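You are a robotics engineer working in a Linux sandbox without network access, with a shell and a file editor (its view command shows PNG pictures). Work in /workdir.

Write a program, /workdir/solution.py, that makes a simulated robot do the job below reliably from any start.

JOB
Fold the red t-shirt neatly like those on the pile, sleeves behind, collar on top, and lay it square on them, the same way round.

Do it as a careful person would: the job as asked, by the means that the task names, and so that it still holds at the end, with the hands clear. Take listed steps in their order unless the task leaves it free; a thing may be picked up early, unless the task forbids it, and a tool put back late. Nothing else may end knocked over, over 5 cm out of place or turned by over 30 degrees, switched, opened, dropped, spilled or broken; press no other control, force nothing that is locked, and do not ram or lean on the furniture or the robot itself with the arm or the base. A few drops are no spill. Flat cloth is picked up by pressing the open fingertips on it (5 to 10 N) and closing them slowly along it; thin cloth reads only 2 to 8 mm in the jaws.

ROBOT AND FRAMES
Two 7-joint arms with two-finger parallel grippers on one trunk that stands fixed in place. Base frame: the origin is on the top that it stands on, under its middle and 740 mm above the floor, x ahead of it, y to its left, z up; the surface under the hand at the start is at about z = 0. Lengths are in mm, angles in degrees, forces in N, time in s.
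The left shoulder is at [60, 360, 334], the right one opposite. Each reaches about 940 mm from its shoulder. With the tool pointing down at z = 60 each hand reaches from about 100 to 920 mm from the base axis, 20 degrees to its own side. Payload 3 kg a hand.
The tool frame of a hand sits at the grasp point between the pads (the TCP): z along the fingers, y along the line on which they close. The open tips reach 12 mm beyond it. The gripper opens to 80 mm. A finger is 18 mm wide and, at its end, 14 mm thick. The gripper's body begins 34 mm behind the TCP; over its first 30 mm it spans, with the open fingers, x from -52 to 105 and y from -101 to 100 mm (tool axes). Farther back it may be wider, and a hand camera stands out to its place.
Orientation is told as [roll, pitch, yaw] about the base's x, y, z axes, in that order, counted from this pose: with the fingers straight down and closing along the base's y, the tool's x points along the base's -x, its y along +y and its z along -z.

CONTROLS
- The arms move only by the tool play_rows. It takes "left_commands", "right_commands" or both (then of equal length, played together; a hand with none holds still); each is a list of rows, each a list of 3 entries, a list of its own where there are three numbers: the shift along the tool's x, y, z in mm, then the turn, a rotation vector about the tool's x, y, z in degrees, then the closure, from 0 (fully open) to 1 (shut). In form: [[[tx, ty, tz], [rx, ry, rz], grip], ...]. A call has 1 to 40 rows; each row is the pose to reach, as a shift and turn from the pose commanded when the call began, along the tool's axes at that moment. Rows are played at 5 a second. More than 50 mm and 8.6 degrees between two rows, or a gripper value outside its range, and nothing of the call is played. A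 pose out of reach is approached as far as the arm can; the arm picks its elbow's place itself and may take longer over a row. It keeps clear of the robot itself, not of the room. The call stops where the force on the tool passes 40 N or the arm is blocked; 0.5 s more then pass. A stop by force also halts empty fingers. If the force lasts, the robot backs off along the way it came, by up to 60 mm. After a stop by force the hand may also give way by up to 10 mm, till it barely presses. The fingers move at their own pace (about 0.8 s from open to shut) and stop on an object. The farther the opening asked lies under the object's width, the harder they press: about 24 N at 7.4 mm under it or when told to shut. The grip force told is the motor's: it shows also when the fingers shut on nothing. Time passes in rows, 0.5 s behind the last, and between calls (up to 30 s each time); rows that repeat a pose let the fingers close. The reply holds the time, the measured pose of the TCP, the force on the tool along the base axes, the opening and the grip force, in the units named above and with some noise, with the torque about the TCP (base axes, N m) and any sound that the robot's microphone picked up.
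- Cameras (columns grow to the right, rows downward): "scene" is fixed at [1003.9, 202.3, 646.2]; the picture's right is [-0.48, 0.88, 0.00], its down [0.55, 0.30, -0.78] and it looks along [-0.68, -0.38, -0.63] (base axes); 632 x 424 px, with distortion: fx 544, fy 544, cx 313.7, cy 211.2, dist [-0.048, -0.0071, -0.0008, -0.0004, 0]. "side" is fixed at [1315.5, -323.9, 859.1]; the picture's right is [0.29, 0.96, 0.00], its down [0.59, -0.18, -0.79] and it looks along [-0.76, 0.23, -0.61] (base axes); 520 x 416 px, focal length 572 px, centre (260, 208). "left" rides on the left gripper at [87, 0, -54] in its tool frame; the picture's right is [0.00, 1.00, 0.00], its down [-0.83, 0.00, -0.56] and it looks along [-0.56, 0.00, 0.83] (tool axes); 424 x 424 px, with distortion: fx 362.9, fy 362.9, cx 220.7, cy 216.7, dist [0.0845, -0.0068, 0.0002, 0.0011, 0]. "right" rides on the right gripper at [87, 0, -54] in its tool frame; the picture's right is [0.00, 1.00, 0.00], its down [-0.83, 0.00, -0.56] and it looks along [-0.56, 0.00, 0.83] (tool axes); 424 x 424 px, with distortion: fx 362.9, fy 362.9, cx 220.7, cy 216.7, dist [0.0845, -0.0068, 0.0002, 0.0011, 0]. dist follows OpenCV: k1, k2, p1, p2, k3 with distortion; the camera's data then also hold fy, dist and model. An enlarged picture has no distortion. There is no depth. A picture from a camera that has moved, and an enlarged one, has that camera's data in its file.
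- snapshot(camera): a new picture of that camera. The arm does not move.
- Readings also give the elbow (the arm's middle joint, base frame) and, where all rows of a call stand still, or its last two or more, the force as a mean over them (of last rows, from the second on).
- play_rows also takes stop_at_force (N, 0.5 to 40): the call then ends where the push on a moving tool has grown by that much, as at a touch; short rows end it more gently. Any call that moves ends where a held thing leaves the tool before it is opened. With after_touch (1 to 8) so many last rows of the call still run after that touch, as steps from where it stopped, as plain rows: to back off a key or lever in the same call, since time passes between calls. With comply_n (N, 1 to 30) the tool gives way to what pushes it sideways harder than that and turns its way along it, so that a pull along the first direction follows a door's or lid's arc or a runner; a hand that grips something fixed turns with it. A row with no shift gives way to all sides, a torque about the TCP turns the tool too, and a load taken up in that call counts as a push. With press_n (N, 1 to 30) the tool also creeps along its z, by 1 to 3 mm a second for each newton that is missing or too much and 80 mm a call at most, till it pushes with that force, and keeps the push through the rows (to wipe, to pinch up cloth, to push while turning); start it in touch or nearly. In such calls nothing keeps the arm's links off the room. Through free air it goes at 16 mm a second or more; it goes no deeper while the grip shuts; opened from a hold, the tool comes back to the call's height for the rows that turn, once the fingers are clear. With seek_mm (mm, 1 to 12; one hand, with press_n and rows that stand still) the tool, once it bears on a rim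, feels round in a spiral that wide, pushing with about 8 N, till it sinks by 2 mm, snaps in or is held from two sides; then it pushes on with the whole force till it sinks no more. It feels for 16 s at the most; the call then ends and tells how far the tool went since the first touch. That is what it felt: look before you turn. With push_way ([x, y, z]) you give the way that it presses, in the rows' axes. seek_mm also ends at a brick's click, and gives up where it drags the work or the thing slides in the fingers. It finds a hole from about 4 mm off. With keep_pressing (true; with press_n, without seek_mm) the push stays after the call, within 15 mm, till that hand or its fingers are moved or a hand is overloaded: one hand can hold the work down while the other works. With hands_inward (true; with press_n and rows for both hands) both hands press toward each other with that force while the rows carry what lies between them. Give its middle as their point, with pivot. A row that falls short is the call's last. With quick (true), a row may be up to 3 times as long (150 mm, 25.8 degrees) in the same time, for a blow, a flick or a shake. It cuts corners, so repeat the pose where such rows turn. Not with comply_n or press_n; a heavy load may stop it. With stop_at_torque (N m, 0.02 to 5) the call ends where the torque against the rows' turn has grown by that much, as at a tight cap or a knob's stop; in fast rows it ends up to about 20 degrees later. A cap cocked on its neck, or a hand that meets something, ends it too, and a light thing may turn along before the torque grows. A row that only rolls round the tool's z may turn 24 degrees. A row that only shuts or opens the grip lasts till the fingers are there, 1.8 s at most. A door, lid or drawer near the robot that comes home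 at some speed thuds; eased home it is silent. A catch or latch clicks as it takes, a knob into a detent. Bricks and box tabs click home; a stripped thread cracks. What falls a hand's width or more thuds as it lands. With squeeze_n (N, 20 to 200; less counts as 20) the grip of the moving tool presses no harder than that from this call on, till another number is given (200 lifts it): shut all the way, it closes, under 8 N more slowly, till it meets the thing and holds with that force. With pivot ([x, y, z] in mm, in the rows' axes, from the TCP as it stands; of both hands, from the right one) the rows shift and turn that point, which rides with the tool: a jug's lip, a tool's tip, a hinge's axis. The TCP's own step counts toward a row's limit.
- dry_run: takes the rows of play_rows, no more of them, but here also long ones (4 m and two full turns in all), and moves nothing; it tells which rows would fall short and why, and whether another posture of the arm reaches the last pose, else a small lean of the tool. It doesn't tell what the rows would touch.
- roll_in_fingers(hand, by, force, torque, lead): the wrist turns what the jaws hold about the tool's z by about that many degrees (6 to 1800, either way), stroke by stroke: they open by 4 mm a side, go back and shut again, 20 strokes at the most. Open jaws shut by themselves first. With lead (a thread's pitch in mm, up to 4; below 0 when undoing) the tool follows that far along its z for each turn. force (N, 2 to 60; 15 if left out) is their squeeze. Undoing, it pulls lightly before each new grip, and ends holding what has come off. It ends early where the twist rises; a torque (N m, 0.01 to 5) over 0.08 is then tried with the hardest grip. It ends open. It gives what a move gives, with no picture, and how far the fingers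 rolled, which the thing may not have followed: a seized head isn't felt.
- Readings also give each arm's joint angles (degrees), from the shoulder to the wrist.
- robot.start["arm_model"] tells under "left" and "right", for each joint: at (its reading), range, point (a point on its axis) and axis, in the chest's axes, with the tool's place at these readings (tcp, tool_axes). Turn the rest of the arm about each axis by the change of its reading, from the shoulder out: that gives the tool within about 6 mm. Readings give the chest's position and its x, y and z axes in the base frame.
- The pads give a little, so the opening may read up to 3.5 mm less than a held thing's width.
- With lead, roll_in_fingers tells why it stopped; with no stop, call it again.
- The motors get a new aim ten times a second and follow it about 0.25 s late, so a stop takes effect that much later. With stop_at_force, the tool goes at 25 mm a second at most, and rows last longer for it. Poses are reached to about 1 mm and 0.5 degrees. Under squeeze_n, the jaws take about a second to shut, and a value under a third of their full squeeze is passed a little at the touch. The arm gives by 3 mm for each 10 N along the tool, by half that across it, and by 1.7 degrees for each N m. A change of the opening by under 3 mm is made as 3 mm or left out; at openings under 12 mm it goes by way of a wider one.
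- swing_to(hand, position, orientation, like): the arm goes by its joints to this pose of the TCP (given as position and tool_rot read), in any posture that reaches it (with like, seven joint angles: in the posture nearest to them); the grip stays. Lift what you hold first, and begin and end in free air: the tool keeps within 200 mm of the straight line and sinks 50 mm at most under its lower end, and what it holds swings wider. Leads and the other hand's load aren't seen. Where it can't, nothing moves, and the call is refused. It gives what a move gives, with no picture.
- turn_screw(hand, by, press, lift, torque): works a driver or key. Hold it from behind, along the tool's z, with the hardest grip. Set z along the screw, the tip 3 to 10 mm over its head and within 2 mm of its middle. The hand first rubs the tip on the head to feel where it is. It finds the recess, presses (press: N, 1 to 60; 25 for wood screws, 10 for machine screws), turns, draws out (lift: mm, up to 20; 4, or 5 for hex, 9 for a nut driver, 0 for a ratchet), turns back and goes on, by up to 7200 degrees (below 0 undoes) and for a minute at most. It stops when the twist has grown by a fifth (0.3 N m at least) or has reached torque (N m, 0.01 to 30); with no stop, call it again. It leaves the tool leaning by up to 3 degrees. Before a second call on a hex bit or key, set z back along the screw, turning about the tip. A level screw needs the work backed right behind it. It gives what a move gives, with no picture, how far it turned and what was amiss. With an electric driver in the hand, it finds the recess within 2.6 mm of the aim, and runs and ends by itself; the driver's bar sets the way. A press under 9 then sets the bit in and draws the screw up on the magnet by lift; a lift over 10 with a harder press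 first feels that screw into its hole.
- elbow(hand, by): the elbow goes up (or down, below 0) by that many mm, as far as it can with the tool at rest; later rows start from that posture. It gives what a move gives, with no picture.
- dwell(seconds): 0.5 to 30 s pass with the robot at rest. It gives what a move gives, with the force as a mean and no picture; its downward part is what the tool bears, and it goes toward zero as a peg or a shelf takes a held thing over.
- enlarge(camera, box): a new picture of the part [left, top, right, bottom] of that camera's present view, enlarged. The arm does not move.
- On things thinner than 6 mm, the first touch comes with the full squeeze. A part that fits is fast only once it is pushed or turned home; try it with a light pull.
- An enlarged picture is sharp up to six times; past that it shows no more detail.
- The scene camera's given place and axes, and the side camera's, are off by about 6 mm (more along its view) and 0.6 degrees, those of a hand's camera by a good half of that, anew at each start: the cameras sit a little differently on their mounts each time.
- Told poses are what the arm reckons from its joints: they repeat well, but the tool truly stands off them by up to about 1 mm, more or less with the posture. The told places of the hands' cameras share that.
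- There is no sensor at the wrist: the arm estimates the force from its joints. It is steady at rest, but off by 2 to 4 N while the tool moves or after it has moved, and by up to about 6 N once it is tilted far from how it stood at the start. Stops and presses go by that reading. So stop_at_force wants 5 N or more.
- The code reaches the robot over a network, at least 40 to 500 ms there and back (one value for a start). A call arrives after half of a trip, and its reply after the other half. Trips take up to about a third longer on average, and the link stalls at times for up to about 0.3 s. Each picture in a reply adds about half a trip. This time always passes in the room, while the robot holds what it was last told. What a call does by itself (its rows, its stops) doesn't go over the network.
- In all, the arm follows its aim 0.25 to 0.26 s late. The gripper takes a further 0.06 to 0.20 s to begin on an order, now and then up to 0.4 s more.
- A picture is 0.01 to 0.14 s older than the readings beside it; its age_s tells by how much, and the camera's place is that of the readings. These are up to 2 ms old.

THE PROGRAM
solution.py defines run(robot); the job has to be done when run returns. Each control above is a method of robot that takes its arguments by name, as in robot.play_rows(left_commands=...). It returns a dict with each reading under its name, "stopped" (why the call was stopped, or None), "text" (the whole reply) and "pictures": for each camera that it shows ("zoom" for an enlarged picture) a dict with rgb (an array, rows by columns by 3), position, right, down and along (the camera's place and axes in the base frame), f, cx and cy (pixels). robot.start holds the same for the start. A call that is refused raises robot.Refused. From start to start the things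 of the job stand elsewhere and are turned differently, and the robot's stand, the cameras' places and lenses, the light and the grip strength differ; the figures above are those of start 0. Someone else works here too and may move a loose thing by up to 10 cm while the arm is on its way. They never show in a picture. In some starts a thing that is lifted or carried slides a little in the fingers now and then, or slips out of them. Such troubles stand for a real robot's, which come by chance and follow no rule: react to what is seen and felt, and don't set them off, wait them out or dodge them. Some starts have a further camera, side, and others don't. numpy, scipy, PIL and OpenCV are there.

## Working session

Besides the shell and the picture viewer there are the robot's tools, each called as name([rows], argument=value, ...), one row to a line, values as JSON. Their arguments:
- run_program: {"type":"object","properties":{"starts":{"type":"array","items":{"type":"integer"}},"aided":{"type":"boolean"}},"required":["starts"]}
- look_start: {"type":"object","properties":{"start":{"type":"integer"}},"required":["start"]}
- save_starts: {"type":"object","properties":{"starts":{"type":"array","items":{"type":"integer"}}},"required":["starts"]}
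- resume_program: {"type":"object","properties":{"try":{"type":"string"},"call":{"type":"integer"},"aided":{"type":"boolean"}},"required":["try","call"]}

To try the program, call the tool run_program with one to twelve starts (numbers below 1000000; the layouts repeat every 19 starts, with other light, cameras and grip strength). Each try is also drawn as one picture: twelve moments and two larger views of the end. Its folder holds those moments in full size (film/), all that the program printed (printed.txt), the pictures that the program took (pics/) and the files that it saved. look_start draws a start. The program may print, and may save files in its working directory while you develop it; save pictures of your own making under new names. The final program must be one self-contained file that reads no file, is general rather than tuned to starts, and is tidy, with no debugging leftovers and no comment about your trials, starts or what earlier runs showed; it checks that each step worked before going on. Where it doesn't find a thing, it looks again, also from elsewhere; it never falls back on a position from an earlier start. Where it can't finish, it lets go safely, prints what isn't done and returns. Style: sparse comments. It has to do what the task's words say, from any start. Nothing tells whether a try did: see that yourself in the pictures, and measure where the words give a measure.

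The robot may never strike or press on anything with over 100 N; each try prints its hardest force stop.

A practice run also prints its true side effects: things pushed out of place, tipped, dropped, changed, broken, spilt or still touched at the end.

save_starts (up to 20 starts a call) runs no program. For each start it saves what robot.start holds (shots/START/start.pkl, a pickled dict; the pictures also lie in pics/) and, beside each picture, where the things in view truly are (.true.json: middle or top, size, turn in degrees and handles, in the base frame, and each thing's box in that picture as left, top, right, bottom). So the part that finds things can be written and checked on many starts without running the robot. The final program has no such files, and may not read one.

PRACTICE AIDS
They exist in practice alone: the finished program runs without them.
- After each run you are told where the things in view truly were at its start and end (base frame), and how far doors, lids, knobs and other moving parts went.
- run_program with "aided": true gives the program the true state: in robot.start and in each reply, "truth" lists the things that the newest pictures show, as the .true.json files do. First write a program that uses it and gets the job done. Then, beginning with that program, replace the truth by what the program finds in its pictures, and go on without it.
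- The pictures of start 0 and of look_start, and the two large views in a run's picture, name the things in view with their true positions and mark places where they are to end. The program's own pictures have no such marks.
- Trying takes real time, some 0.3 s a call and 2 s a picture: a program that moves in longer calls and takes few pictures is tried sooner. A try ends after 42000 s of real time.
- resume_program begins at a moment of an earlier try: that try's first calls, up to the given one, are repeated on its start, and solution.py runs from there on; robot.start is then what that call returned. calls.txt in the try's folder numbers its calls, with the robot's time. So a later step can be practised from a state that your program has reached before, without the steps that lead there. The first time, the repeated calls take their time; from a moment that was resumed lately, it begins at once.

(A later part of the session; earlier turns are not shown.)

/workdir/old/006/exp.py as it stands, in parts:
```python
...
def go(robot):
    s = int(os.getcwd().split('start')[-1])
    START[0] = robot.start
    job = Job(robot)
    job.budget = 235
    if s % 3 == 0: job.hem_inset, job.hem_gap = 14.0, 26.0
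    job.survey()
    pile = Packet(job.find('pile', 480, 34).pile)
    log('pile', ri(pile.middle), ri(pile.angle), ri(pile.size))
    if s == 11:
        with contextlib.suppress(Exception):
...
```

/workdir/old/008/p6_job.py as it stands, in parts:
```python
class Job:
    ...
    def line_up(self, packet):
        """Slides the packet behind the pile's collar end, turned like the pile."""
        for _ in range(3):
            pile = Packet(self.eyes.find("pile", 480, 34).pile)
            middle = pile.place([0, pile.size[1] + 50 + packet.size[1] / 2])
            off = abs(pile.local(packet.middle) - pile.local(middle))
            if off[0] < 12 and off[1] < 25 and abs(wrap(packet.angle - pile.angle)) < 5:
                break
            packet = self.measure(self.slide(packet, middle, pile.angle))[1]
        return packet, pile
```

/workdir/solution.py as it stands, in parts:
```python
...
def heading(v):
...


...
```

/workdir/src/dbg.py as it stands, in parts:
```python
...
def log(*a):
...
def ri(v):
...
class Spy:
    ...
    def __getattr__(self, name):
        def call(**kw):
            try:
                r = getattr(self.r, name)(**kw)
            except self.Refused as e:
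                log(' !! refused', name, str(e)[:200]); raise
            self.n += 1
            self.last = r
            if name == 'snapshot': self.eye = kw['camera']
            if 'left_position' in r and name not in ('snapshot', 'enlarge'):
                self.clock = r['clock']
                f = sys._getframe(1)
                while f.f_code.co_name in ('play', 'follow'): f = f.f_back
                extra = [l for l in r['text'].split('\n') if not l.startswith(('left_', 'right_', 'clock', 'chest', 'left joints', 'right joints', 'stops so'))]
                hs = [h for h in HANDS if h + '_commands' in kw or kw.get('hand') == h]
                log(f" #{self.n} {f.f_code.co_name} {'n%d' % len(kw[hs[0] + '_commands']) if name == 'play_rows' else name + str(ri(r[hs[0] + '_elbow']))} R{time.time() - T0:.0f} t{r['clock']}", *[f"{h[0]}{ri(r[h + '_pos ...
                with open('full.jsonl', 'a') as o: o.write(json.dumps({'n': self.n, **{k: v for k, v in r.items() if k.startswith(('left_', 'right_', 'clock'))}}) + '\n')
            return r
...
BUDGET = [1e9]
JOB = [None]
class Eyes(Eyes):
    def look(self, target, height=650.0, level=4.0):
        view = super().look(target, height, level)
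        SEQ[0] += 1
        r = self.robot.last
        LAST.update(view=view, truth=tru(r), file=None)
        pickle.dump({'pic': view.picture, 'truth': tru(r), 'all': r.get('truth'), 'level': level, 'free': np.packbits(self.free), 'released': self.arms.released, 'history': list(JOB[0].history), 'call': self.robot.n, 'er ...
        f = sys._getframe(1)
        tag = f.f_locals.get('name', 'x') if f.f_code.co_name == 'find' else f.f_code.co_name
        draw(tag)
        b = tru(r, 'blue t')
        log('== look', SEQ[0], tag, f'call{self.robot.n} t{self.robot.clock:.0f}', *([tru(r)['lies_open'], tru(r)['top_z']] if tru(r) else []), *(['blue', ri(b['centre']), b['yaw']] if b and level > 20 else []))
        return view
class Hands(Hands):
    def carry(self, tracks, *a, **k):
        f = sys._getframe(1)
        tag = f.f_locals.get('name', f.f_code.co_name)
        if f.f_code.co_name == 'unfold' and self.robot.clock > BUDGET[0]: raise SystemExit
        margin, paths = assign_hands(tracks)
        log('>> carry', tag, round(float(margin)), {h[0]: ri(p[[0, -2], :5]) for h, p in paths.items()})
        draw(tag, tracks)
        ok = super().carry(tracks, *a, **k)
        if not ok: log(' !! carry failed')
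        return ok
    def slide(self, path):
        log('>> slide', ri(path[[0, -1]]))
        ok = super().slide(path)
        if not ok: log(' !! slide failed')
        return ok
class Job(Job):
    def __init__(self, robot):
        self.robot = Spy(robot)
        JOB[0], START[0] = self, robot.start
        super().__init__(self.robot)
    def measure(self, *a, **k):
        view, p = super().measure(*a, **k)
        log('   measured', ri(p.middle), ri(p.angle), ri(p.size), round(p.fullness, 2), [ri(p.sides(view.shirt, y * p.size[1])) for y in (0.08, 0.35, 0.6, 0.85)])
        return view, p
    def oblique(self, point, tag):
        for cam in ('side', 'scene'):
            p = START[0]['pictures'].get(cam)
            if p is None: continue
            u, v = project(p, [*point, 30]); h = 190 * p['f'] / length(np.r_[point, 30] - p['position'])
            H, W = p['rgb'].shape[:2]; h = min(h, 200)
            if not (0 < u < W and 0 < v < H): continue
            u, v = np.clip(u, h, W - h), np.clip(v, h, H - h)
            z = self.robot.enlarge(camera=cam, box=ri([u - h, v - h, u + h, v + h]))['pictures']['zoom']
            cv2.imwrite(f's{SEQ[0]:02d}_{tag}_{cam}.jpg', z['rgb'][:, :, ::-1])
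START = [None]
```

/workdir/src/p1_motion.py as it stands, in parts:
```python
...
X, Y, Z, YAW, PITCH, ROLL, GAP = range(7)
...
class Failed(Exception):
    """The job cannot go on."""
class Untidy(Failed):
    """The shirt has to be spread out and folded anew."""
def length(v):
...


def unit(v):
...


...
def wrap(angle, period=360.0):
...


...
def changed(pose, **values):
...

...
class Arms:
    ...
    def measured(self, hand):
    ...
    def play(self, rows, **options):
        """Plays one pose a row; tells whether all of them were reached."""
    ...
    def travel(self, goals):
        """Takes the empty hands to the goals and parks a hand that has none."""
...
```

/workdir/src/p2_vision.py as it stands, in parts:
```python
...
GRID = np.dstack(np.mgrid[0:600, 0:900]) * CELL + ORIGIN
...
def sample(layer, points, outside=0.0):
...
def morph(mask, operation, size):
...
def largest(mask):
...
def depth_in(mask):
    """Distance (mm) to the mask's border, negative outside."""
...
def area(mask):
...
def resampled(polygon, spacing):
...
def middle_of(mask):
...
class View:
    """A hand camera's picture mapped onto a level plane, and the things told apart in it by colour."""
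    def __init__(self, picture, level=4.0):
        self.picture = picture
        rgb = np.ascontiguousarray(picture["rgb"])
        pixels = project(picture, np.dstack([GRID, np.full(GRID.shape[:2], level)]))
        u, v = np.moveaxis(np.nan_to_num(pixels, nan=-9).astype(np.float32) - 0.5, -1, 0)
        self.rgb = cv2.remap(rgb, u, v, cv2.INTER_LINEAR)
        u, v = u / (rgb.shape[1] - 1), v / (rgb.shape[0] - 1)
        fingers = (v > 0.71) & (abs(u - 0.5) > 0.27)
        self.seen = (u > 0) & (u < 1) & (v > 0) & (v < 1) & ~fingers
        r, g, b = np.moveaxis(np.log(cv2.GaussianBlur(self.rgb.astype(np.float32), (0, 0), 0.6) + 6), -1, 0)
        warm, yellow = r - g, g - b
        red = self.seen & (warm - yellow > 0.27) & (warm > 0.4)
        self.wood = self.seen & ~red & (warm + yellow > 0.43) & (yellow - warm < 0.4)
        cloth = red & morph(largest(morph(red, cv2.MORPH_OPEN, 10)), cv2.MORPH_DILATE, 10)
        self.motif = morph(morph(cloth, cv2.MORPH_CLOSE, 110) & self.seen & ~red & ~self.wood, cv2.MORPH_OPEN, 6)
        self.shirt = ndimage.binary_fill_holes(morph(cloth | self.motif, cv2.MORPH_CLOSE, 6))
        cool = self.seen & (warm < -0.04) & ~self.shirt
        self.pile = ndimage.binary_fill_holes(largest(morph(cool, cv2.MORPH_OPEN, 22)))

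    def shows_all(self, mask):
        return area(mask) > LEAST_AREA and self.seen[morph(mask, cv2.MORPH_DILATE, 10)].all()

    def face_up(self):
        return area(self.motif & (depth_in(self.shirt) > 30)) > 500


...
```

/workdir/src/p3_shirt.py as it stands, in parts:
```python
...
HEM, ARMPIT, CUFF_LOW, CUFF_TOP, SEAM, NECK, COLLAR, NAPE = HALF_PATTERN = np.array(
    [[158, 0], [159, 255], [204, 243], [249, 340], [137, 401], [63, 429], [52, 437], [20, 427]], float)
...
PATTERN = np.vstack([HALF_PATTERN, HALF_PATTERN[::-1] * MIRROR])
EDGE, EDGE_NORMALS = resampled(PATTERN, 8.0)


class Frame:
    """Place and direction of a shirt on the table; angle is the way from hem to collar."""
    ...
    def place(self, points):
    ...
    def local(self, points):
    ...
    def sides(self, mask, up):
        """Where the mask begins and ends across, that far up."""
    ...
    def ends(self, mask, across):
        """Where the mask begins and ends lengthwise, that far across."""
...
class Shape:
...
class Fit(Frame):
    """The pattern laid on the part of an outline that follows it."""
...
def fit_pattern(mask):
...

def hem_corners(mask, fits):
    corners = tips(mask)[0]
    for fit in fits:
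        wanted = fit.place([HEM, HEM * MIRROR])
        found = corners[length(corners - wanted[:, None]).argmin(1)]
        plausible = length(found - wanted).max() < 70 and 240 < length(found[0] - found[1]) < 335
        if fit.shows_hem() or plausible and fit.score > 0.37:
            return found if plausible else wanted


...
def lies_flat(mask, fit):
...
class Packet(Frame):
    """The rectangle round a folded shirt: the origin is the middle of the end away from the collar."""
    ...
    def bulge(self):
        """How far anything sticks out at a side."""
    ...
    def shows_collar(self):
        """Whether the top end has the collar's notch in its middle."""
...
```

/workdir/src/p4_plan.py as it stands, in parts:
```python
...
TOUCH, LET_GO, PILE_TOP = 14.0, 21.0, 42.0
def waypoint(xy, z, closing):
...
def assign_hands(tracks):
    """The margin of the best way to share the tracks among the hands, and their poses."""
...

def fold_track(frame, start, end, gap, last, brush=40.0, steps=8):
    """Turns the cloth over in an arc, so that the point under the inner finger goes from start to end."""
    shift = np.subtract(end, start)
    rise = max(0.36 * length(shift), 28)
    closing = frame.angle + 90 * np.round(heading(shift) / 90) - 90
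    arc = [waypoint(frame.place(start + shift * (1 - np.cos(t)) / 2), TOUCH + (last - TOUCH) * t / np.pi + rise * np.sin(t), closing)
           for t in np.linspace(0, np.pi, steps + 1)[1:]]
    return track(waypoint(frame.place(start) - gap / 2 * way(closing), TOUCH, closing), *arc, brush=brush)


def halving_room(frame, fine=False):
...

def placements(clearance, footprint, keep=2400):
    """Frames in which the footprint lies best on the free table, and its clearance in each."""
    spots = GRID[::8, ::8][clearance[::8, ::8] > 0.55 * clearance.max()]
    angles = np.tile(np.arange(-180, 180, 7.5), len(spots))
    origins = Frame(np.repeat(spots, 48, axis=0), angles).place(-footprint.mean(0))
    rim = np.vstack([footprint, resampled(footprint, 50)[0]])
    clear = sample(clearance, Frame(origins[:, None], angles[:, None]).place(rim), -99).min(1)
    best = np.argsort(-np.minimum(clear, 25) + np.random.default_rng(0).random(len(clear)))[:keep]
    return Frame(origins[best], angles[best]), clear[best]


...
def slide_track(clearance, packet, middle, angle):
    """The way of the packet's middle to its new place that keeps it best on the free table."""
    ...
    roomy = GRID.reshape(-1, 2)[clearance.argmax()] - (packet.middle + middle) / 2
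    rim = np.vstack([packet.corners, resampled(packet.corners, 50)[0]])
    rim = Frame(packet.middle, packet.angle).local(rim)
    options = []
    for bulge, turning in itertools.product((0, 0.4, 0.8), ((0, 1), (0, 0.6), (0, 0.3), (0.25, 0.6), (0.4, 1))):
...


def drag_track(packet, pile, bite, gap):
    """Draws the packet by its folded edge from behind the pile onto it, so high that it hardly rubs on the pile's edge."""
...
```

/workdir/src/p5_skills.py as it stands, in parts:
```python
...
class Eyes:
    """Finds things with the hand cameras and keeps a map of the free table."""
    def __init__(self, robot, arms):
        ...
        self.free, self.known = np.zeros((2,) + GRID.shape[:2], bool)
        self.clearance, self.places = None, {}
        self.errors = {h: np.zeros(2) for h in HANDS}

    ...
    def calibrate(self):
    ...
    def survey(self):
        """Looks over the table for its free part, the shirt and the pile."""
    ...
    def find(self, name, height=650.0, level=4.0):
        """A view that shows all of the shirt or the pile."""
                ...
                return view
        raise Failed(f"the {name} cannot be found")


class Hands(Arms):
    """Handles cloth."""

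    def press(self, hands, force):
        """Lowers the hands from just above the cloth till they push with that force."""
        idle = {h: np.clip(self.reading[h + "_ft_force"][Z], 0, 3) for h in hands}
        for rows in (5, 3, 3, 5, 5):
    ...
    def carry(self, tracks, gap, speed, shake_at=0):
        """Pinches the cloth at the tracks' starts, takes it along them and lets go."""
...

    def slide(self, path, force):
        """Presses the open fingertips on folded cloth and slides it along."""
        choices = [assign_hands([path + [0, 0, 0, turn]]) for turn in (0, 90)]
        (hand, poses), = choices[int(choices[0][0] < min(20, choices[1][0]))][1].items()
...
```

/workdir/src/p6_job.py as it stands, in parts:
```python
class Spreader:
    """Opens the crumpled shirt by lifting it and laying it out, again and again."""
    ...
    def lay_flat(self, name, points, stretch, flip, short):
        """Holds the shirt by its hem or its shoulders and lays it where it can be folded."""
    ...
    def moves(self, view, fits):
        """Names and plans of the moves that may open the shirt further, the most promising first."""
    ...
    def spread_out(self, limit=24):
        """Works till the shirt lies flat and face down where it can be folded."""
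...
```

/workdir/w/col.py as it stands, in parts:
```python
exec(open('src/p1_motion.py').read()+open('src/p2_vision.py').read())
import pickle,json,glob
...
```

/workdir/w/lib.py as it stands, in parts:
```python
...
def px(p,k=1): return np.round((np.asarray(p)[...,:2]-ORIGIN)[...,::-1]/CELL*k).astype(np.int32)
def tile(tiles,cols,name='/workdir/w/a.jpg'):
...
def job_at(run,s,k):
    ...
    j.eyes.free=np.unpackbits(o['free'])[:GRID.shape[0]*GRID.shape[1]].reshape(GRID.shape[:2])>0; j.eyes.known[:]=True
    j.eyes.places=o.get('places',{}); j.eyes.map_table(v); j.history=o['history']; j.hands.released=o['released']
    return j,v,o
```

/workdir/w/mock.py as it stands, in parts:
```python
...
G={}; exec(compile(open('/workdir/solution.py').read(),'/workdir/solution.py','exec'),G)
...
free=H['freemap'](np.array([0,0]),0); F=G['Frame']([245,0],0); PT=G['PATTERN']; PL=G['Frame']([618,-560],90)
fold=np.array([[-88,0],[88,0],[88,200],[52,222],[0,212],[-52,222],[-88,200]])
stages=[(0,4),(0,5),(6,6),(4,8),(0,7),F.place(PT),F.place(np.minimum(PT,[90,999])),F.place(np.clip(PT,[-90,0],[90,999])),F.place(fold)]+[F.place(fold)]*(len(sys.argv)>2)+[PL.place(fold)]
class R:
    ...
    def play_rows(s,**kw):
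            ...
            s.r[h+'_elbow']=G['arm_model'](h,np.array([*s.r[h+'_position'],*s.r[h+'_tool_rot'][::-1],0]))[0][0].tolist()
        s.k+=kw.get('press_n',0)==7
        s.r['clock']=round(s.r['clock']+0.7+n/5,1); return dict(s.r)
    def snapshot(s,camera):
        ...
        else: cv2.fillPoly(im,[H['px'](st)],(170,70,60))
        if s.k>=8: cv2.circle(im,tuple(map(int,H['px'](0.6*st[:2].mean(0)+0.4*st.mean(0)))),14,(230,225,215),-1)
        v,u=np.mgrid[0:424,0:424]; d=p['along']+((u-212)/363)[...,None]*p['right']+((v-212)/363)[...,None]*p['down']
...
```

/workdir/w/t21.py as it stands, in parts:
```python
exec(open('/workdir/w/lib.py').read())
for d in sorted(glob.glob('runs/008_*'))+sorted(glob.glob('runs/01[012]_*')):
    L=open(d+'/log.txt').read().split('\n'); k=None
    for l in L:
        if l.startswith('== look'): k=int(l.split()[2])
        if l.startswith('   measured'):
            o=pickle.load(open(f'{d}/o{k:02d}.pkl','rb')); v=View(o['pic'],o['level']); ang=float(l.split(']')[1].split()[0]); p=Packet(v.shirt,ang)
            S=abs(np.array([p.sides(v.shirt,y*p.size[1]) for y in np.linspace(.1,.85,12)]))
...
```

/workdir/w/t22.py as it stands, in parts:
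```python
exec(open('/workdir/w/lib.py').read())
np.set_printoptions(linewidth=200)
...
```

```bash
cd /workdir; grep -h measured runs/01[0123]_start0/log.txt | cut -c1-60; python - <<'E'
f='src/p2_vision.py'; s=open(f).read()
s=s.replace('''        self.pile = ndimage.binary_fill_holes(largest(morph(cool, cv2.MORPH_OPEN, 22)))
''','''        self.pile = ndimage.binary_fill_holes(largest(morph(cool, cv2.MORPH_OPEN, 22)))
        self.pile_rim = largest(morph(cool & (warm + yellow < -0.15), cv2.MORPH_OPEN, 6) | morph(self.shirt, cv2.MORPH_DILATE, 14)) & cool
''')
open(f,'w').write(s)
f='src/p3_shirt.py'; s=open(f).read()
s+='''
    def overhang(self, mask):
        """The shift by which the rectangle has to move to cover the mask."""
        cells = np.vstack([self.local(GRID[morph(mask, cv2.MORPH_OPEN, 6)]) - [0, self.size[1] / 2], [0, 0]])
        ahead, behind = (np.maximum(far - self.size / 2 - 6, 0) for far in (cells.max(0), -cells.min(0)))
        return self.place(ahead - behind) - self.origin
'''
open(f,'w').write(s)
f='src/p5_skills.py'; s=open(f).read()
s=s.replace("self.clearance, self.places = None, {}","self.clearance, self.pile, self.places = None, None, {}")
s=s.replace('''        raise Failed(f"the {name} cannot be found")
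''','''        raise Failed(f"the {name} cannot be found")

    def measure_pile(self):
        self.pile = Packet(self.find("pile", 480, PILE_TOP - 8).pile)
        return self.pile

    def measure_shirt(self, angle, height=480.0):
        return self.measured(self.find("shirt", height, 12), angle)
''')
s=s.replace('''
    def measure_shirt(self, angle, height=480.0):
        return self.measured(self.find("shirt", height, 12), angle)
''','')
open(f,'w').write(s)
E
cat > src/p7_job.py <<'E'


class Job:
    def __init__(self, robot):
        self.hands = Hands(robot)
        self.eyes = Eyes(robot, self.hands)
        self.size = None

    def measure(self, angle, height=480.0, level=12.0):
        view = self.eyes.find("shirt", height, level)
        return view, Packet(view.shirt, angle)

    def side_tracks(self, mask, fit, side, gap):
        """Tracks that fold one side in by its hem corner and its sleeve."""
        half, tracks = self.size[0] / 2 - 6, []
        for up, inset in ((fit.ends(mask, side * 135)[0] + 26, 1), (CUFF_TOP[1] - 3, 7)):
            other, reach = abs(fit.sides(mask, up))[::side]
            if reach < 135:
                raise Untidy("a side of the shirt slipped while it was folded")
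            crease = half - np.clip(other - half, 0, 8) * (other < 135)
            grip, loop = reach - gap - inset, np.interp(reach, [175, 240], [-4, 16])
            tracks.append(fold_track(fit, (side * grip, up), (side * (2 * crease + loop - grip), up), gap, 24))
        return tracks

    def fold_sides(self, view, fit):
        for side in (1, -1):
            for gap in (28, 36, 44):
                self.hands.carry(self.side_tracks(view.shirt, fit, side, gap), gap, 120)
                view = self.eyes.find("shirt", 600, 8)
                fit = refit(view.shirt, fit)
                if max(abs(fit.sides(view.shirt, up))[::side][1] for up in range(50, 400, 40)) < self.size[0] / 2 + 32:
                    break
            else:
                raise Untidy("a side of the shirt could not be folded in")
        return Packet(view.shirt, fit.angle)

    def check_strip(self, strip):
        if abs(strip.size[0] - self.size[0]) > 27 or abs(strip.size[1] - COLLAR[1] + 10) > 30 or strip.fullness < 0.82:
            raise Untidy("the sides are not folded straight")

    def make_room(self, strip):
        """Slides the strip a little, if need be, to where both hands can fold it."""
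        self.check_strip(strip)
        if halving_room(strip[None], True) > 5:
            return strip
        x, y, turn = (v.ravel() for v in np.mgrid[-100:101:25, -100:101:25, -24:25:8])
        frames = Frame(Frame(strip.middle + np.c_[x, y], strip.angle + turn).place([0, -strip.size[1] / 2]), strip.angle + turn)
        clear = sample(self.eyes.clearance, frames[:, None].place(rim_of(strip.local(strip.corners))), -99).min(1)
        best = (np.minimum(np.minimum(halving_room(frames, True), clear + 10), 20) - np.hypot(x, y) / 30 - abs(turn) / 5).argmax()
        if x[best] or y[best] or turn[best]:
            strip = self.slide(strip, strip.middle + [x[best], y[best]], frames.angle[best], 600)[1]
            self.check_strip(strip)
        return strip

    def half_tracks(self, strip, gap):
        """Tracks that fold the collar end over the hem, the shoulders held a little apart."""
        mask, top = strip.mask, strip.size[1]
        crease = top - self.size[1] - 6
        high, low = strip.sides(mask, top - 50), strip.sides(mask, 40)
        tracks = []
        for side in (-1, 1):
            x = high.mean() + side * max(68, np.ptp(high) / 2 - 17)
            grip = strip.ends(mask, x)[1] - gap - 3
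            tracks.append(fold_track(strip, (x, grip), (x + 3 * side + low.mean() - high.mean(), 2 * crease - grip - 2), gap, 33))
        return tracks

    def checked(self, view, packet):
        """The packet, if it is as large as those on the pile, square, and shows the collar and the chest in the middle."""
        chest = view.motif & (depth_in(view.shirt) > 4)
        if (abs(packet.size - self.size).max() > 19 or packet.fullness < 0.855 or packet.bulge() > 11 or not packet.shows_collar()
                or area(chest) < 1000 or abs(packet.local(middle_of(chest))[0]) > 20):
            raise Untidy("the folded shirt is not neat")
        return packet

    def halve(self, strip):
        for gap in (30, 38, 46):
            strip = self.make_room(strip)
            if self.hands.carry(self.half_tracks(strip, gap), gap, 150):
                self.eyes.places["shirt"] = strip.place([0, self.size[1] / 2])
            view, packet = self.measure(strip.angle + 180)
            if packet.size[1] < 0.9 * strip.size[1]:
                return self.checked(view, packet)
            strip = Packet(view.shirt, strip.angle)
        raise Untidy("the shirt could not be folded in half")

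    def slide(self, packet, middle, angle, height=480.0):
        if self.hands.slide(slide_track(self.eyes.clearance, packet, middle, angle), 9):
            self.eyes.places["shirt"] = middle
        view = self.eyes.find("shirt", height, 12)
        way_left, whole_way = (length(middle - place) + 50 for place in (middle_of(view.shirt), packet.middle))
        return view, Packet(view.shirt, angle - wrap(angle - packet.angle) * min((way_left - 50) / whole_way, 1))

    def line_up(self, packet):
        """Slides the packet behind the pile's collar end, turned like the pile."""
        for _ in range(5):
            pile = self.eyes.measure_pile()
            middle = pile.place([0, pile.size[1] + 50 + packet.size[1] / 2])
            off = abs(pile.local(packet.middle) - pile.local(middle))
            if off[0] < 12 and off[1] < 25 and abs(wrap(packet.angle - pile.angle)) < 5:
                return packet
            packet = self.checked(*self.slide(packet, middle, pile.angle))
        raise Untidy("the folded shirt could not be lined up with the pile")

    def stack(self, packet):
        for bite in (24, 30, 36):
            packet, pile = self.line_up(packet), self.eyes.pile
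            if self.hands.carry([drag_track(packet, pile, bite, bite + 10)], bite + 10, 120):
                self.eyes.places["shirt"] = pile.middle
                return
            view, packet = self.measure(pile.angle)
            if length(packet.middle - pile.middle) < self.size[1]:
                return
            self.checked(view, packet)
        raise Untidy("the folded shirt could not be picked up")

    def square_up(self):
        """Nudges the shirt on the pile till their edges agree."""
        pile = self.eyes.pile
        for tolerance in (10, 12, 14, 16):
            view, packet = self.measure(pile.angle, 480, PILE_TOP + 12)
            self.checked(view, packet)
            middle = pile.middle + 3 * pile.up + pile.overhang(View(view.picture, PILE_TOP - 8).pile_rim)
            shift, turn = middle - packet.middle, wrap(pile.angle - packet.angle)
            if length(shift) < tolerance and abs(turn) < 0.4 * tolerance:
                return
            if length(shift) > 70:
                break
            z = PILE_TOP + TOUCH + 2
            self.hands.slide(np.linspace(waypoint(packet.middle, z, packet.angle), waypoint(middle + 5 * unit(shift), z, packet.angle + turn), 4), 5)
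        raise Untidy("the shirt does not lie square on the pile")

    def work(self, attempts=5):
        self.eyes.calibrate()
        self.eyes.survey()
        self.size = self.eyes.measure_pile().size + ROUNDED_EDGES
        for left in reversed(range(attempts)):
            try:
                strip = self.fold_sides(*Spreader(self.eyes, self.hands).spread_out())
                self.stack(self.halve(strip))
                return self.square_up()
            except Untidy:
                if not left:
                    raise

    def withdraw(self):
        hands = self.hands
        with contextlib.suppress(hands.robot.Refused):
            if min(pose[GAP] for pose in hands.pose.values()) < 20:
                hands.play({h: [changed(pose, gap=max(pose[GAP], 30))] for h, pose in hands.pose.items()})
            hands.travel({})


def run(robot):
    job = Job(robot)
    try:
        job.work()
    except (Failed, robot.Refused) as reason:
        print(f"Not done: the red shirt does not lie neatly folded on the pile ({reason}).")
    finally:
        job.withdraw()
E
mv src/p6_job.py src/p6_spread.py
python - <<'E'
f='/workdir/src/p3_shirt.py'; s=open(f).read()
s=s.replace('''def hem_corners(''','''def refit(mask, fit):
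    """The fit after a fold, which may have shifted the shirt."""
    near = Fit(Shape(mask), fit.origin, fit.angle)
    shifted = next((other for other in fit_pattern(mask) if abs(wrap(other.angle - fit.angle)) < 30), near)
    return shifted if shifted.score > near.score + 0.15 else near


def hem_corners(''')
s=s.replace('''EDGE, EDGE_NORMALS = resampled(PATTERN, 8.0)
''','''EDGE, EDGE_NORMALS = resampled(PATTERN, 8.0)
# From above, the pile looks this much smaller than it is.
ROUNDED_EDGES = np.array([8.0, 10.0])
''')
open(f,'w').write(s)
f='/workdir/src/p4_plan.py'; s=open(f).read()
s=s.replace("def fold_track(frame, start, end, gap, last, brush=40.0, steps=8):","def fold_track(frame, start, end, gap, last, steps=8):").replace("*arc, brush=brush)","*arc, brush=45)")
s=s.replace('''def placements(''','''def rim_of(polygon):
    return np.vstack([polygon, resampled(polygon, 50)[0]])


def placements(''')
s=s.replace('''    origins = Frame(np.repeat(spots, 48, axis=0), angles).place(-footprint.mean(0))
    rim = np.vstack([footprint, resampled(footprint, 50)[0]])
    clear = sample(clearance, Frame(origins[:, None], angles[:, None]).place(rim), -99).min(1)
''','''    frames = Frame(Frame(np.repeat(spots, 48, axis=0), angles).place(-footprint.mean(0)), angles)
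    clear = sample(clearance, frames[:, None].place(rim_of(footprint)), -99).min(1)
''').replace("return Frame(origins[best], angles[best]), clear[best]","return frames[best], clear[best]")
s=s.replace('''    rim = np.vstack([packet.corners, resampled(packet.corners, 50)[0]])
    rim = Frame(packet.middle, packet.angle).local(rim)
''','''    rim = Frame(packet.middle, packet.angle).local(rim_of(packet.corners))
''')
open(f,'w').write(s)
f='/workdir/w/lib.py'; s=open(f).read()
s=s.replace("j.history=o['history']; j.hands.released=o['released']","""j.hands.released=o['released']
    j.sp=Spreader(j.eyes,j.hands); j.sp.history=o['history']; j.size=np.array([188.,227])
    b=[t for t in (o['all'] or []) if 'blue t' in t['name']]
    F=Frame(b[0]['centre'][:2],b[0]['yaw']+90) if b else Frame(j.eyes.places['pile'],90+45*(int(s)%19 in(2,10,18)))
    j.eyes.pile=Packet((abs(F.local(GRID))<[90,108]).all(-1),F.angle)""")
open(f,'w').write(s)
E
cat > w/t23.py <<'E'
exec(open('/workdir/w/lib.py').read())
for d in sorted(glob.glob('runs/008_*'))+sorted(glob.glob('runs/01[012]_*')):
    L=open(d+'/log.txt').read().split('\n'); k=None
    for l in L:
        if l.startswith('== look'):
            k=int(l.split()[2]); o=pickle.load(open(f'{d}/o{k:02d}.pkl','rb'))
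            if l.split()[3]=='pile':
                v=View(o['pic'],o['level']); pile=Packet(v.pile); print(d[5:],k,'PILE',pile.middle.round(),round(pile.angle),pile.size.round(),round(pile.fullness,2),l[l.find('blue'):])
                if d.endswith('8_start0'): p0=pile
        if l.startswith('   measured'):
            v=View(o['pic'],o['level']); ang=float(l.split(']')[1].split()[0]); p=Packet(v.shirt,ang)
            if p.size.max()>260: continue
            if '/01' in d: pile=p0
            b=[t for t in o['all'] if 'blue t' in t['name']]
            print(d[5:],k,p.shows_collar(),round(p.bulge()), *([pile.overhang(View(o['pic'],34).pile_rim).round(),(b[0]['centre'][:2]-pile.middle).round(),(p.middle-pile.middle).round()] if o['level']>40 else []))
E
python w/t23.py
```

```text
   measured [610, -445] 92 [190, 227] 0.89 [[-85, 86], [-86,
   measured [610, -445] 92 [191, 227] 0.89 [[-84, 86], [-86,
   measured [611, -444] 92 [191, 227] 0.89 [[-84, 88], [-86,
   measured [611, -447] 92 [191, 225] 0.89 [[-83, 87], [-86,
008_start0 13 True 2
008_start0 14 PILE [ 617. -450.] 91 [177. 211.] 0.93 blue [618, -447, 31] 1.0
008_start0 15 True 1
008_start0 16 PILE [ 615. -451.] 91 [177. 214.] 0.92 blue [618, -447, 31] 1.0
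008_start0 17 True 4 [ 0. -9.] [  3. -17.] [ 5. -5.]
008_start0 18 True 3 [  0. -10.] [  2. -17.] [ 2. -1.]
008_start1 18 True 4
008_start1 19 PILE [ 616. -352.] 91 [180. 217.] 0.93 blue [618, -347, 31] 1.0
008_start1 20 True 4
008_start1 21 PILE [ 616. -351.] 91 [180. 218.] 0.93 blue [618, -347, 31] 1.0
008_start1 22 True 7 [  1. -24.] [  1. -29.] [ 1. -6.]
008_start10 16 False 28
008_start10 17 PILE [ 681. -320.] 134 [184. 225.] 0.92 blue [683, -318, 31] 44.0
008_start10 18 True 27
008_start10 19 PILE [ 681. -320.] 134 [184. 224.] 0.91 blue [683, -318, 31] 44.0
008_start10 20 True 31 [ 63. -50.] [ 63. -49.] [-1. -5.]
008_start10 21 True 26 [ 64. -49.] [ 63. -49.] [-3. -2.]
008_start11 15 True 6
008_start11 16 True 4
008_start11 17 PILE [ 617. -398.] 91 [182. 217.] 0.92 blue [618, -397, 31] 1.0
008_start11 18 True 6
008_start11 19 PILE [ 617. -398.] 91 [182. 217.] 0.92 blue [618, -397, 31] 1.0
008_start11 20 True 5 [  0. -21.] [  1. -29.] [-2. -2.]
008_start3 18 PILE [ 566. -448.] 91 [180. 216.] 0.93 blue [568, -447, 31] 1.0
008_start3 21 PILE [ 567. -449.] 91 [181. 216.] 0.92 blue [568, -447, 31] 1.0
008_start3 23 PILE [ 568. -451.] 91 [180. 218.] 0.92 blue [568, -447, 31] 1.0
008_start4 14 True 8
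008_start4 15 PILE [ 616. -400.] 91 [183. 219.] 0.93 blue [618, -397, 31] 1.0
008_start4 16 True 9
008_start4 17 PILE [ 617. -401.] 91 [183. 220.] 0.92 blue [618, -397, 31] 1.0
008_start4 18 True 10
008_start4 19 PILE [ 616. -400.] 91 [183. 219.] 0.93 blue [618, -397, 31] 1.0
008_start4 20 True 7 [ 0. -8.] [  2. -13.] [-0. -2.]
008_start4 21 True 7 [ 0. -9.] [  2. -13.] [1. 1.]
008_start5 17 PILE [ 566. -400.] 91 [180. 215.] 0.93 blue [568, -397, 31] 1.0
008_start5 19 PILE [ 566. -400.] 91 [179. 215.] 0.93 blue [568, -397, 31] 1.0
008_start5 21 PILE [ 566. -400.] 91 [179. 215.] 0.93 blue [568, -397, 31] 1.0
008_start6 14 True 4
008_start6 15 PILE [ 567. -551.] 91 [178. 214.] 0.93 blue [568, -547, 31] 1.0
008_start6 16 True 3
008_start6 17 PILE [ 567. -551.] 91 [178. 214.] 0.94 blue [568, -547, 31] 1.0
008_start6 18 True 6 [0. 0.] [ 1. -5.] [-2.  1.]
008_start6 19 True 3 [0. 0.] [ 2. -5.] [ 2. -1.]
008_start7 15 True 5
008_start7 16 True 6
008_start7 17 PILE [ 620. -555.] 93 [182. 218.] 0.93 blue [621, -550, 31] 3.0
008_start7 18 True 5
008_start7 19 PILE [ 620. -555.] 93 [182. 218.] 0.92 blue [621, -550, 31] 3.0
008_start7 20 True 11 [  2. -42.] [  3. -43.] [ -7. -13.]
010_start0 1 True 6 [0. 0.] [3. 4.] [-5.  6.]
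011_start0 1 True 5 [0. 0.] [3. 3.] [-5.  6.]
012_start0 1 True 6 [0. 0.] [3. 3.] [-4.  7.]
```

```bash
cd /workdir; python - <<'E'
f='src/p7_job.py'; s=open(f).read()
s=s.replace('''        view = self.eyes.find("shirt", height, level)
        return view, Packet(view.shirt, angle)
''','''        """The folded shirt, turned about by that angle; once the motif shows, it marks the end away from the collar."""
        view = self.eyes.find("shirt", height, level)
        if area(view.chest()) > 1000:
            angle = heading(GRID[view.shirt].mean(0) - GRID[view.chest()].mean(0))
        return view, Packet(view.shirt, angle)
''')
a=s.index('''        view = self.eyes.find("shirt", height, 12)
        way_left'''); b=s.index('    def line_up')
s=s[:a]+"        return self.measure(angle, height)\n\n"+s[b:]
s=s.replace("chest = view.motif & (depth_in(view.shirt) > 4)","chest = view.chest()").replace(".max() > 19 or",".max() > 18 or")
open(f,'w').write(s)
f='src/p2_vision.py'; s=open(f).read()
s=s.replace('''    def face_up(self):
        return area(self.motif & (depth_in(self.shirt) > 30)) > 500
''','''    def chest(self, inset=4.0):
        return self.motif & (depth_in(self.shirt) > inset)

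    def face_up(self):
        return area(self.chest(30)) > 500
''')
open(f,'w').write(s)
f='src/p3_shirt.py'; s=open(f).read()
s=s.replace("np.array([8.0, 10.0])","np.array([8.0, 11.0])")
open(f,'w').write(s)

f='src/dbg.py'; s=open(f).read()
s=s.replace("list(JOB[0].history)","list(SP[0].history if SP else [])")
s=s.replace("JOB = [None]\n","SP = []\nclass Spreader(Spreader):\n    def __init__(self, *a):\n        super().__init__(*a); SP[:] = [self]\n    def lay_flat(self, name, points, stretch, flip, short):\n        t = time.time(); p = super().lay_flat(name, points, stretch, flip, short)\n        log('   lay', name, 'flip' * int(flip), short, bool(p), f'{time.time() - t:.0f}s')\n        return p\nclass Untidy(Untidy):\n    def __init__(self, why):\n        super().__init__(why); log(' !! UNTIDY', why)\n")
s=s.replace("if f.f_code.co_name == 'unfold' and self.robot.clock > BUDGET[0]: raise SystemExit","if f.f_code.co_name == 'spread_out' and self.robot.clock > BUDGET[0]: raise Failed('budget')")
s=s.replace('''    def slide(self, path):
        log('>> slide', ri(path[[0, -1]]))
        ok = super().slide(path)''','''    def slide(self, path, force):
        log('>> slide', ri(path[[0, -1]]))
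        ok = super().slide(path, force)''')
s=s.replace("JOB[0], START[0] = self, robot.start","START[0] = robot.start")
s=s.replace("round(p.fullness, 2), [ri(p.sides(view.shirt, y * p.size[1])) for y in (0.08, 0.35, 0.6, 0.85)])\n","round(p.fullness, 3), 'bulge', round(p.bulge()), p.shows_collar(), area(view.chest()), [ri(p.sides(view.shirt, y * p.size[1])) for y in (0.08, 0.35, 0.6, 0.85)])\n        if sys._getframe(1).f_code.co_name in ('halve', 'square_up'): self.oblique(p.middle, 'packet')\n")
s=s.replace("    def oblique(self","""    def side_tracks(self, mask, fit, side, gap):
        log('   side', side, ri(fit.origin), ri(fit.angle), [ri(fit.sides(mask, y)) for y in (35, 130, 250, 337, 385)])
        return super().side_tracks(mask, fit, side, gap)
    def check_strip(self, p):
        log('   strip', ri(p.middle), ri(p.angle), ri(p.size), round(p.fullness, 3), [ri(p.sides(p.mask, y)) for y in (25, 130, 250, 327, 375)])
        super().check_strip(p)
    def work(self):
        try:
            super().work(); log('DONE')
        except BaseException:
            log(' !! ' + traceback.format_exc()[-900:]); raise
    def oblique(self""")
s=s.replace("while f.f_code.co_name in ('play', 'follow')","while f.f_code.co_name in ('play', 'follow', 'lift_elbows')")
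open(f,'w').write(s)
open('src/exp.py','w').write("BUDGET[0] = 520\n")
f='w/mock.py'; s=open(f).read()
s=s.replace("s.k+=kw.get('press_n',0)==7","s.k+=7<=kw.get('press_n',0)<8.5\n        if kw.get('press_n')==9 and np.linalg.norm(P[-1])>100: stages[8]=G['Frame'](PL.place([0,272]),90).place(fold)")
s=s.replace("[0,212],[-52,222]","[20,208],[-20,208],[-52,222]").replace(",14,(230,225,215)",",14,(230,225,215)")
open(f,'w').write(s)
E
cat src/p*.py src/dbg.py src/exp.py > solution.py; time python w/mock.py 0 | cut -c1-190
```

```text
== look 1 survey call8 t12
== look 2 survey call10 t16
== look 3 survey call12 t19
== look 4 pile call14 t21
== look 5 shirt call16 t24
>> carry hang 38 {'l': [[552, -112, 14, -54, 0], [296, -71, 21, -52, 0]]}
== look 6 shirt call26 t50
>> carry hang 37 {'r': [[270, 136, 14, 23, 0], [416, 215, 21, 23, 0]]}
== look 7 shirt call36 t77
== look 8 shirt call38 t80
>> carry hang 27 {'l': [[362, -294, 14, -68, 0], [237, 4, 21, -68, 0]]}
== look 9 shirt call48 t108
>> carry hang 27 {'l': [[708, 216, 14, -69, 0], [205, -92, 21, -68, 0]]}
== look 10 shirt call58 t132
   lay hem  0 True 3s
>> carry hem 26 {'r': [[220, -78, 14, 59, 5], [251, -152, 21, 82, 17]], 'l': [[364, 158, 14, -121, 0], [287, 122, 21, -98, 5]]}
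== look 11 shirt call66 t155
== look 12 shirt call68 t156
   side 1 [244, 0] 360 [[-158, 158], [-160, 160], [-208, 208], [-248, 248], [-170, 170]]
>> carry fold_sides 33 {'l': [[270, -143, 14, -180, 0], [270, -31, 24, -180, 0]], 'r': [[581, -227, 14, 0, 0], [581, 33, 24, 0, 0]]}
== look 13 shirt call76 t181
   side -1 [244, 0] 360 [[-158, 90], [-160, 90], [-206, 90], [-246, 90], [-166, 90]]
>> carry fold_sides 33 {'r': [[272, 143, 14, 180, 0], [272, 16, 24, 180, 0]], 'l': [[581, 225, 14, 0, 0], [581, -47, 24, 0, 0]]}
== look 14 shirt call85 t207
   strip [462, 1] 0 [180, 435] 0.977 [[-89, 89], [-89, 89], [-89, 89], [-89, 89], [-89, 89]]
>> carry halve 14 {'l': [[646, 73, 14, -90, -8], [273, 76, 33, -90, -8]], 'r': [[648, -71, 14, 90, -8], [271, -74, 33, 90, -8]]}
== look 15 shirt call93 t227
   measured [355, 0] 0 [174, 221] 0.953 bulge 0 True 2420.0 [[-86, 86], [-86, 86], [-86, 86], [-86, 86]]
== look 16 pile call97 t231
>> slide [[355, 0, 14, 0], [619, -183, 14, 90]]
== look 17 shirt call104 t246
   measured [618, -178] 90 [174, 219] 0.958 bulge 0 True 2428.0 [[-86, 86], [-86, 86], [-86, 86], [-86, 86]]
== look 18 pile call106 t248
>> carry stack 38 {'r': [[618, -280, 17, 0, 0], [615, -539, 75, 0, 0]]}
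== look 19 shirt call114 t269
   measured [617, -450] 90 [176, 222] 0.96 bulge 0 True 2448.0 [[-87, 87], [-87, 87], [-87, 87], [-87, 87]]
DONE
 #117 travel n8 R15 t271.2 l[430, 500] z260.0 w80.0 F0 r[430, -500] z260.0 w80.0 F0 
real	0m15.079s
user	0m14.346s
sys	0m0.959s
```

```bash
cd /workdir; cat > w/t24.py <<'E'
exec(open('/workdir/w/lib.py').read())
import time
T=[]
for a in sys.argv[2:]:
    run=sys.argv[1]
    if '/' in a: run,a=a.split('/')
    s,k=map(int,a.split(':'))
    j,v,o=job_at(run,s,k); fits=fit_pattern(v.shirt); t=time.time(); L=[]
    orig=j.sp.lay_flat
    def lf(name,points,stretch,flip,short):
        p=orig(name,points,stretch,flip,short); L.append(f"{name[:3]}{'F'*int(flip)}{short}{'+' if p else '-'}"); return p
    j.sp.lay_flat=lf
    name,(tr,mid)=next(m for m in j.sp.moves(v,fits) if m[1])
    m,paths=assign_hands(tr)
    print(a,'flat',lies_flat(v.shirt,fits[0]),'up',v.face_up(),j.sp.history[-2:],L,name,round(m),{h[0]:p[[0,-2],:5].round().astype(int).tolist() for h,p in paths.items()},round(time.time()-t))
    im=np.ascontiguousarray(v.rgb[:,:,::-1]); im[(j.eyes.clearance<0)]//=2; im[(j.eyes.clearance>0)&~v.seen]=60
    for q in tr: cv2.polylines(im,[px(q)],False,(255,255,255),1); cv2.circle(im,tuple(map(int,px(q[0]))),5,(255,255,255),2); cv2.circle(im,tuple(map(int,px(q[-2]))),5,(0,255,0),2)
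    im=im[50:500,150:700].copy(); cv2.putText(im,a+name,(5,20),0,.7,(255,255,255),2); T.append(cv2.resize(im,None,fx=.8,fy=.8))
tile(T,4)
E
python w/t24.py 008 2:8 2:9 2:10 2:12 10:7 10:8 10:9 8:11 9:10 0:8 3:9 5:8
```

```text
2:8 flat False up False ['hang', 'ends'] ['sho0+'] shoulders 17 {'r': [[286, -188, 14, 101, 22], [129, -78, 21, 45, 15]], 'l': [[232, 80, 14, -79, 4], [322, 115, 21, -135, 0]]} 3
2:9 flat False up True ['ends', 'shoulders'] [] corners 11 {'r': [[164, -14, 14, 44, 0], [410, -285, 21, 45, 0]], 'l': [[350, 166, 14, -136, 0], [593, -102, 21, -135, 0]]} 4
2:10 flat False up False ['shoulders', 'corners'] ['hem0+'] hem 5 {'l': [[582, -92, 14, 45, 0], [547, -146, 21, 38, 0]], 'r': [[398, -276, 14, 45, 0], [328, -314, 21, 38, 19]]} 3
2:12 flat False up True ['corners', 'shoulders'] ['shoF0+'] shoulders 16 {'l': [[608, -62, 14, 54, 0], [323, 116, 21, 45, 0]], 'r': [[444, -284, 14, 54, 0], [128, -79, 21, 45, 15]]} 3
10:7 flat False up False ['hang', 'hang'] ['sho0+'] shoulders 17 {'r': [[422, -134, 14, 139, 0], [145, -79, 21, 45, 14]], 'l': [[214, 46, 14, -41, 0], [339, 115, 21, -135, 0]]} 3
10:8 flat False up True ['hang', 'shoulders'] ['hemF0+'] hem 6 {'l': [[160, -82, 14, 30, 6], [304, 135, 21, -135, -1]], 'r': [[364, 102, 14, 215, -10], [109, -60, 21, 33, 22]]} 4
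10:9 flat False up False ['shoulders', 'hem'] ['sho0+'] shoulders 17 {'r': [[148, -58, 14, 30, 9], [129, -79, 21, 45, 15]], 'l': [[386, 78, 14, -150, 0], [323, 115, 21, -135, 0]]} 3
8:11 flat False up False ['ends', 'shoulders'] [] corners 28 {'r': [[424, -248, 14, 123, 0], [272, -119, 21, 90, 7]], 'l': [[298, -56, 14, -57, 0], [272, 111, 21, -90, 5]]} 3
9:10 flat False up True ['ends', 'shoulders'] [] corners 26 {'l': [[290, 12, 14, 3, -4], [272, 79, 21, -90, 0]], 'r': [[520, 24, 14, 183, 0], [272, -151, 21, 90, 14]]} 21
0:8 flat True up True ['ends', 'shoulders'] ['shoF0+'] shoulders 9 {'r': [[234, -102, 14, 87, 9], [585, -230, 21, 75, 0]], 'l': [[246, 172, 14, -93, 22], [656, 34, 21, -105, 0]]} 3
3:9 flat False up False ['ends', 'hem'] ['sho0+'] shoulders 26 {'l': [[594, -30, 14, 60, 0], [646, -75, 21, 37, 0]], 'r': [[458, -270, 14, 60, 0], [427, -243, 21, 37, 0]]} 3
5:8 flat False up False ['ends', 'hem'] ['sho0+'] shoulders 21 {'l': [[624, 20, 14, -128, 0], [428, 266, 21, -38, 0]], 'r': [[456, -196, 14, 52, 0], [645, 100, 21, 142, 0]]} 3
```

View /workdir/w/a.jpg

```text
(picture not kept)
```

```bash
cd /workdir; cat src/p*.py src/dbg.py src/exp.py > solution.py; mkdir -p old/016; cp src/*.py old/016/
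```

```text
(no output)
```

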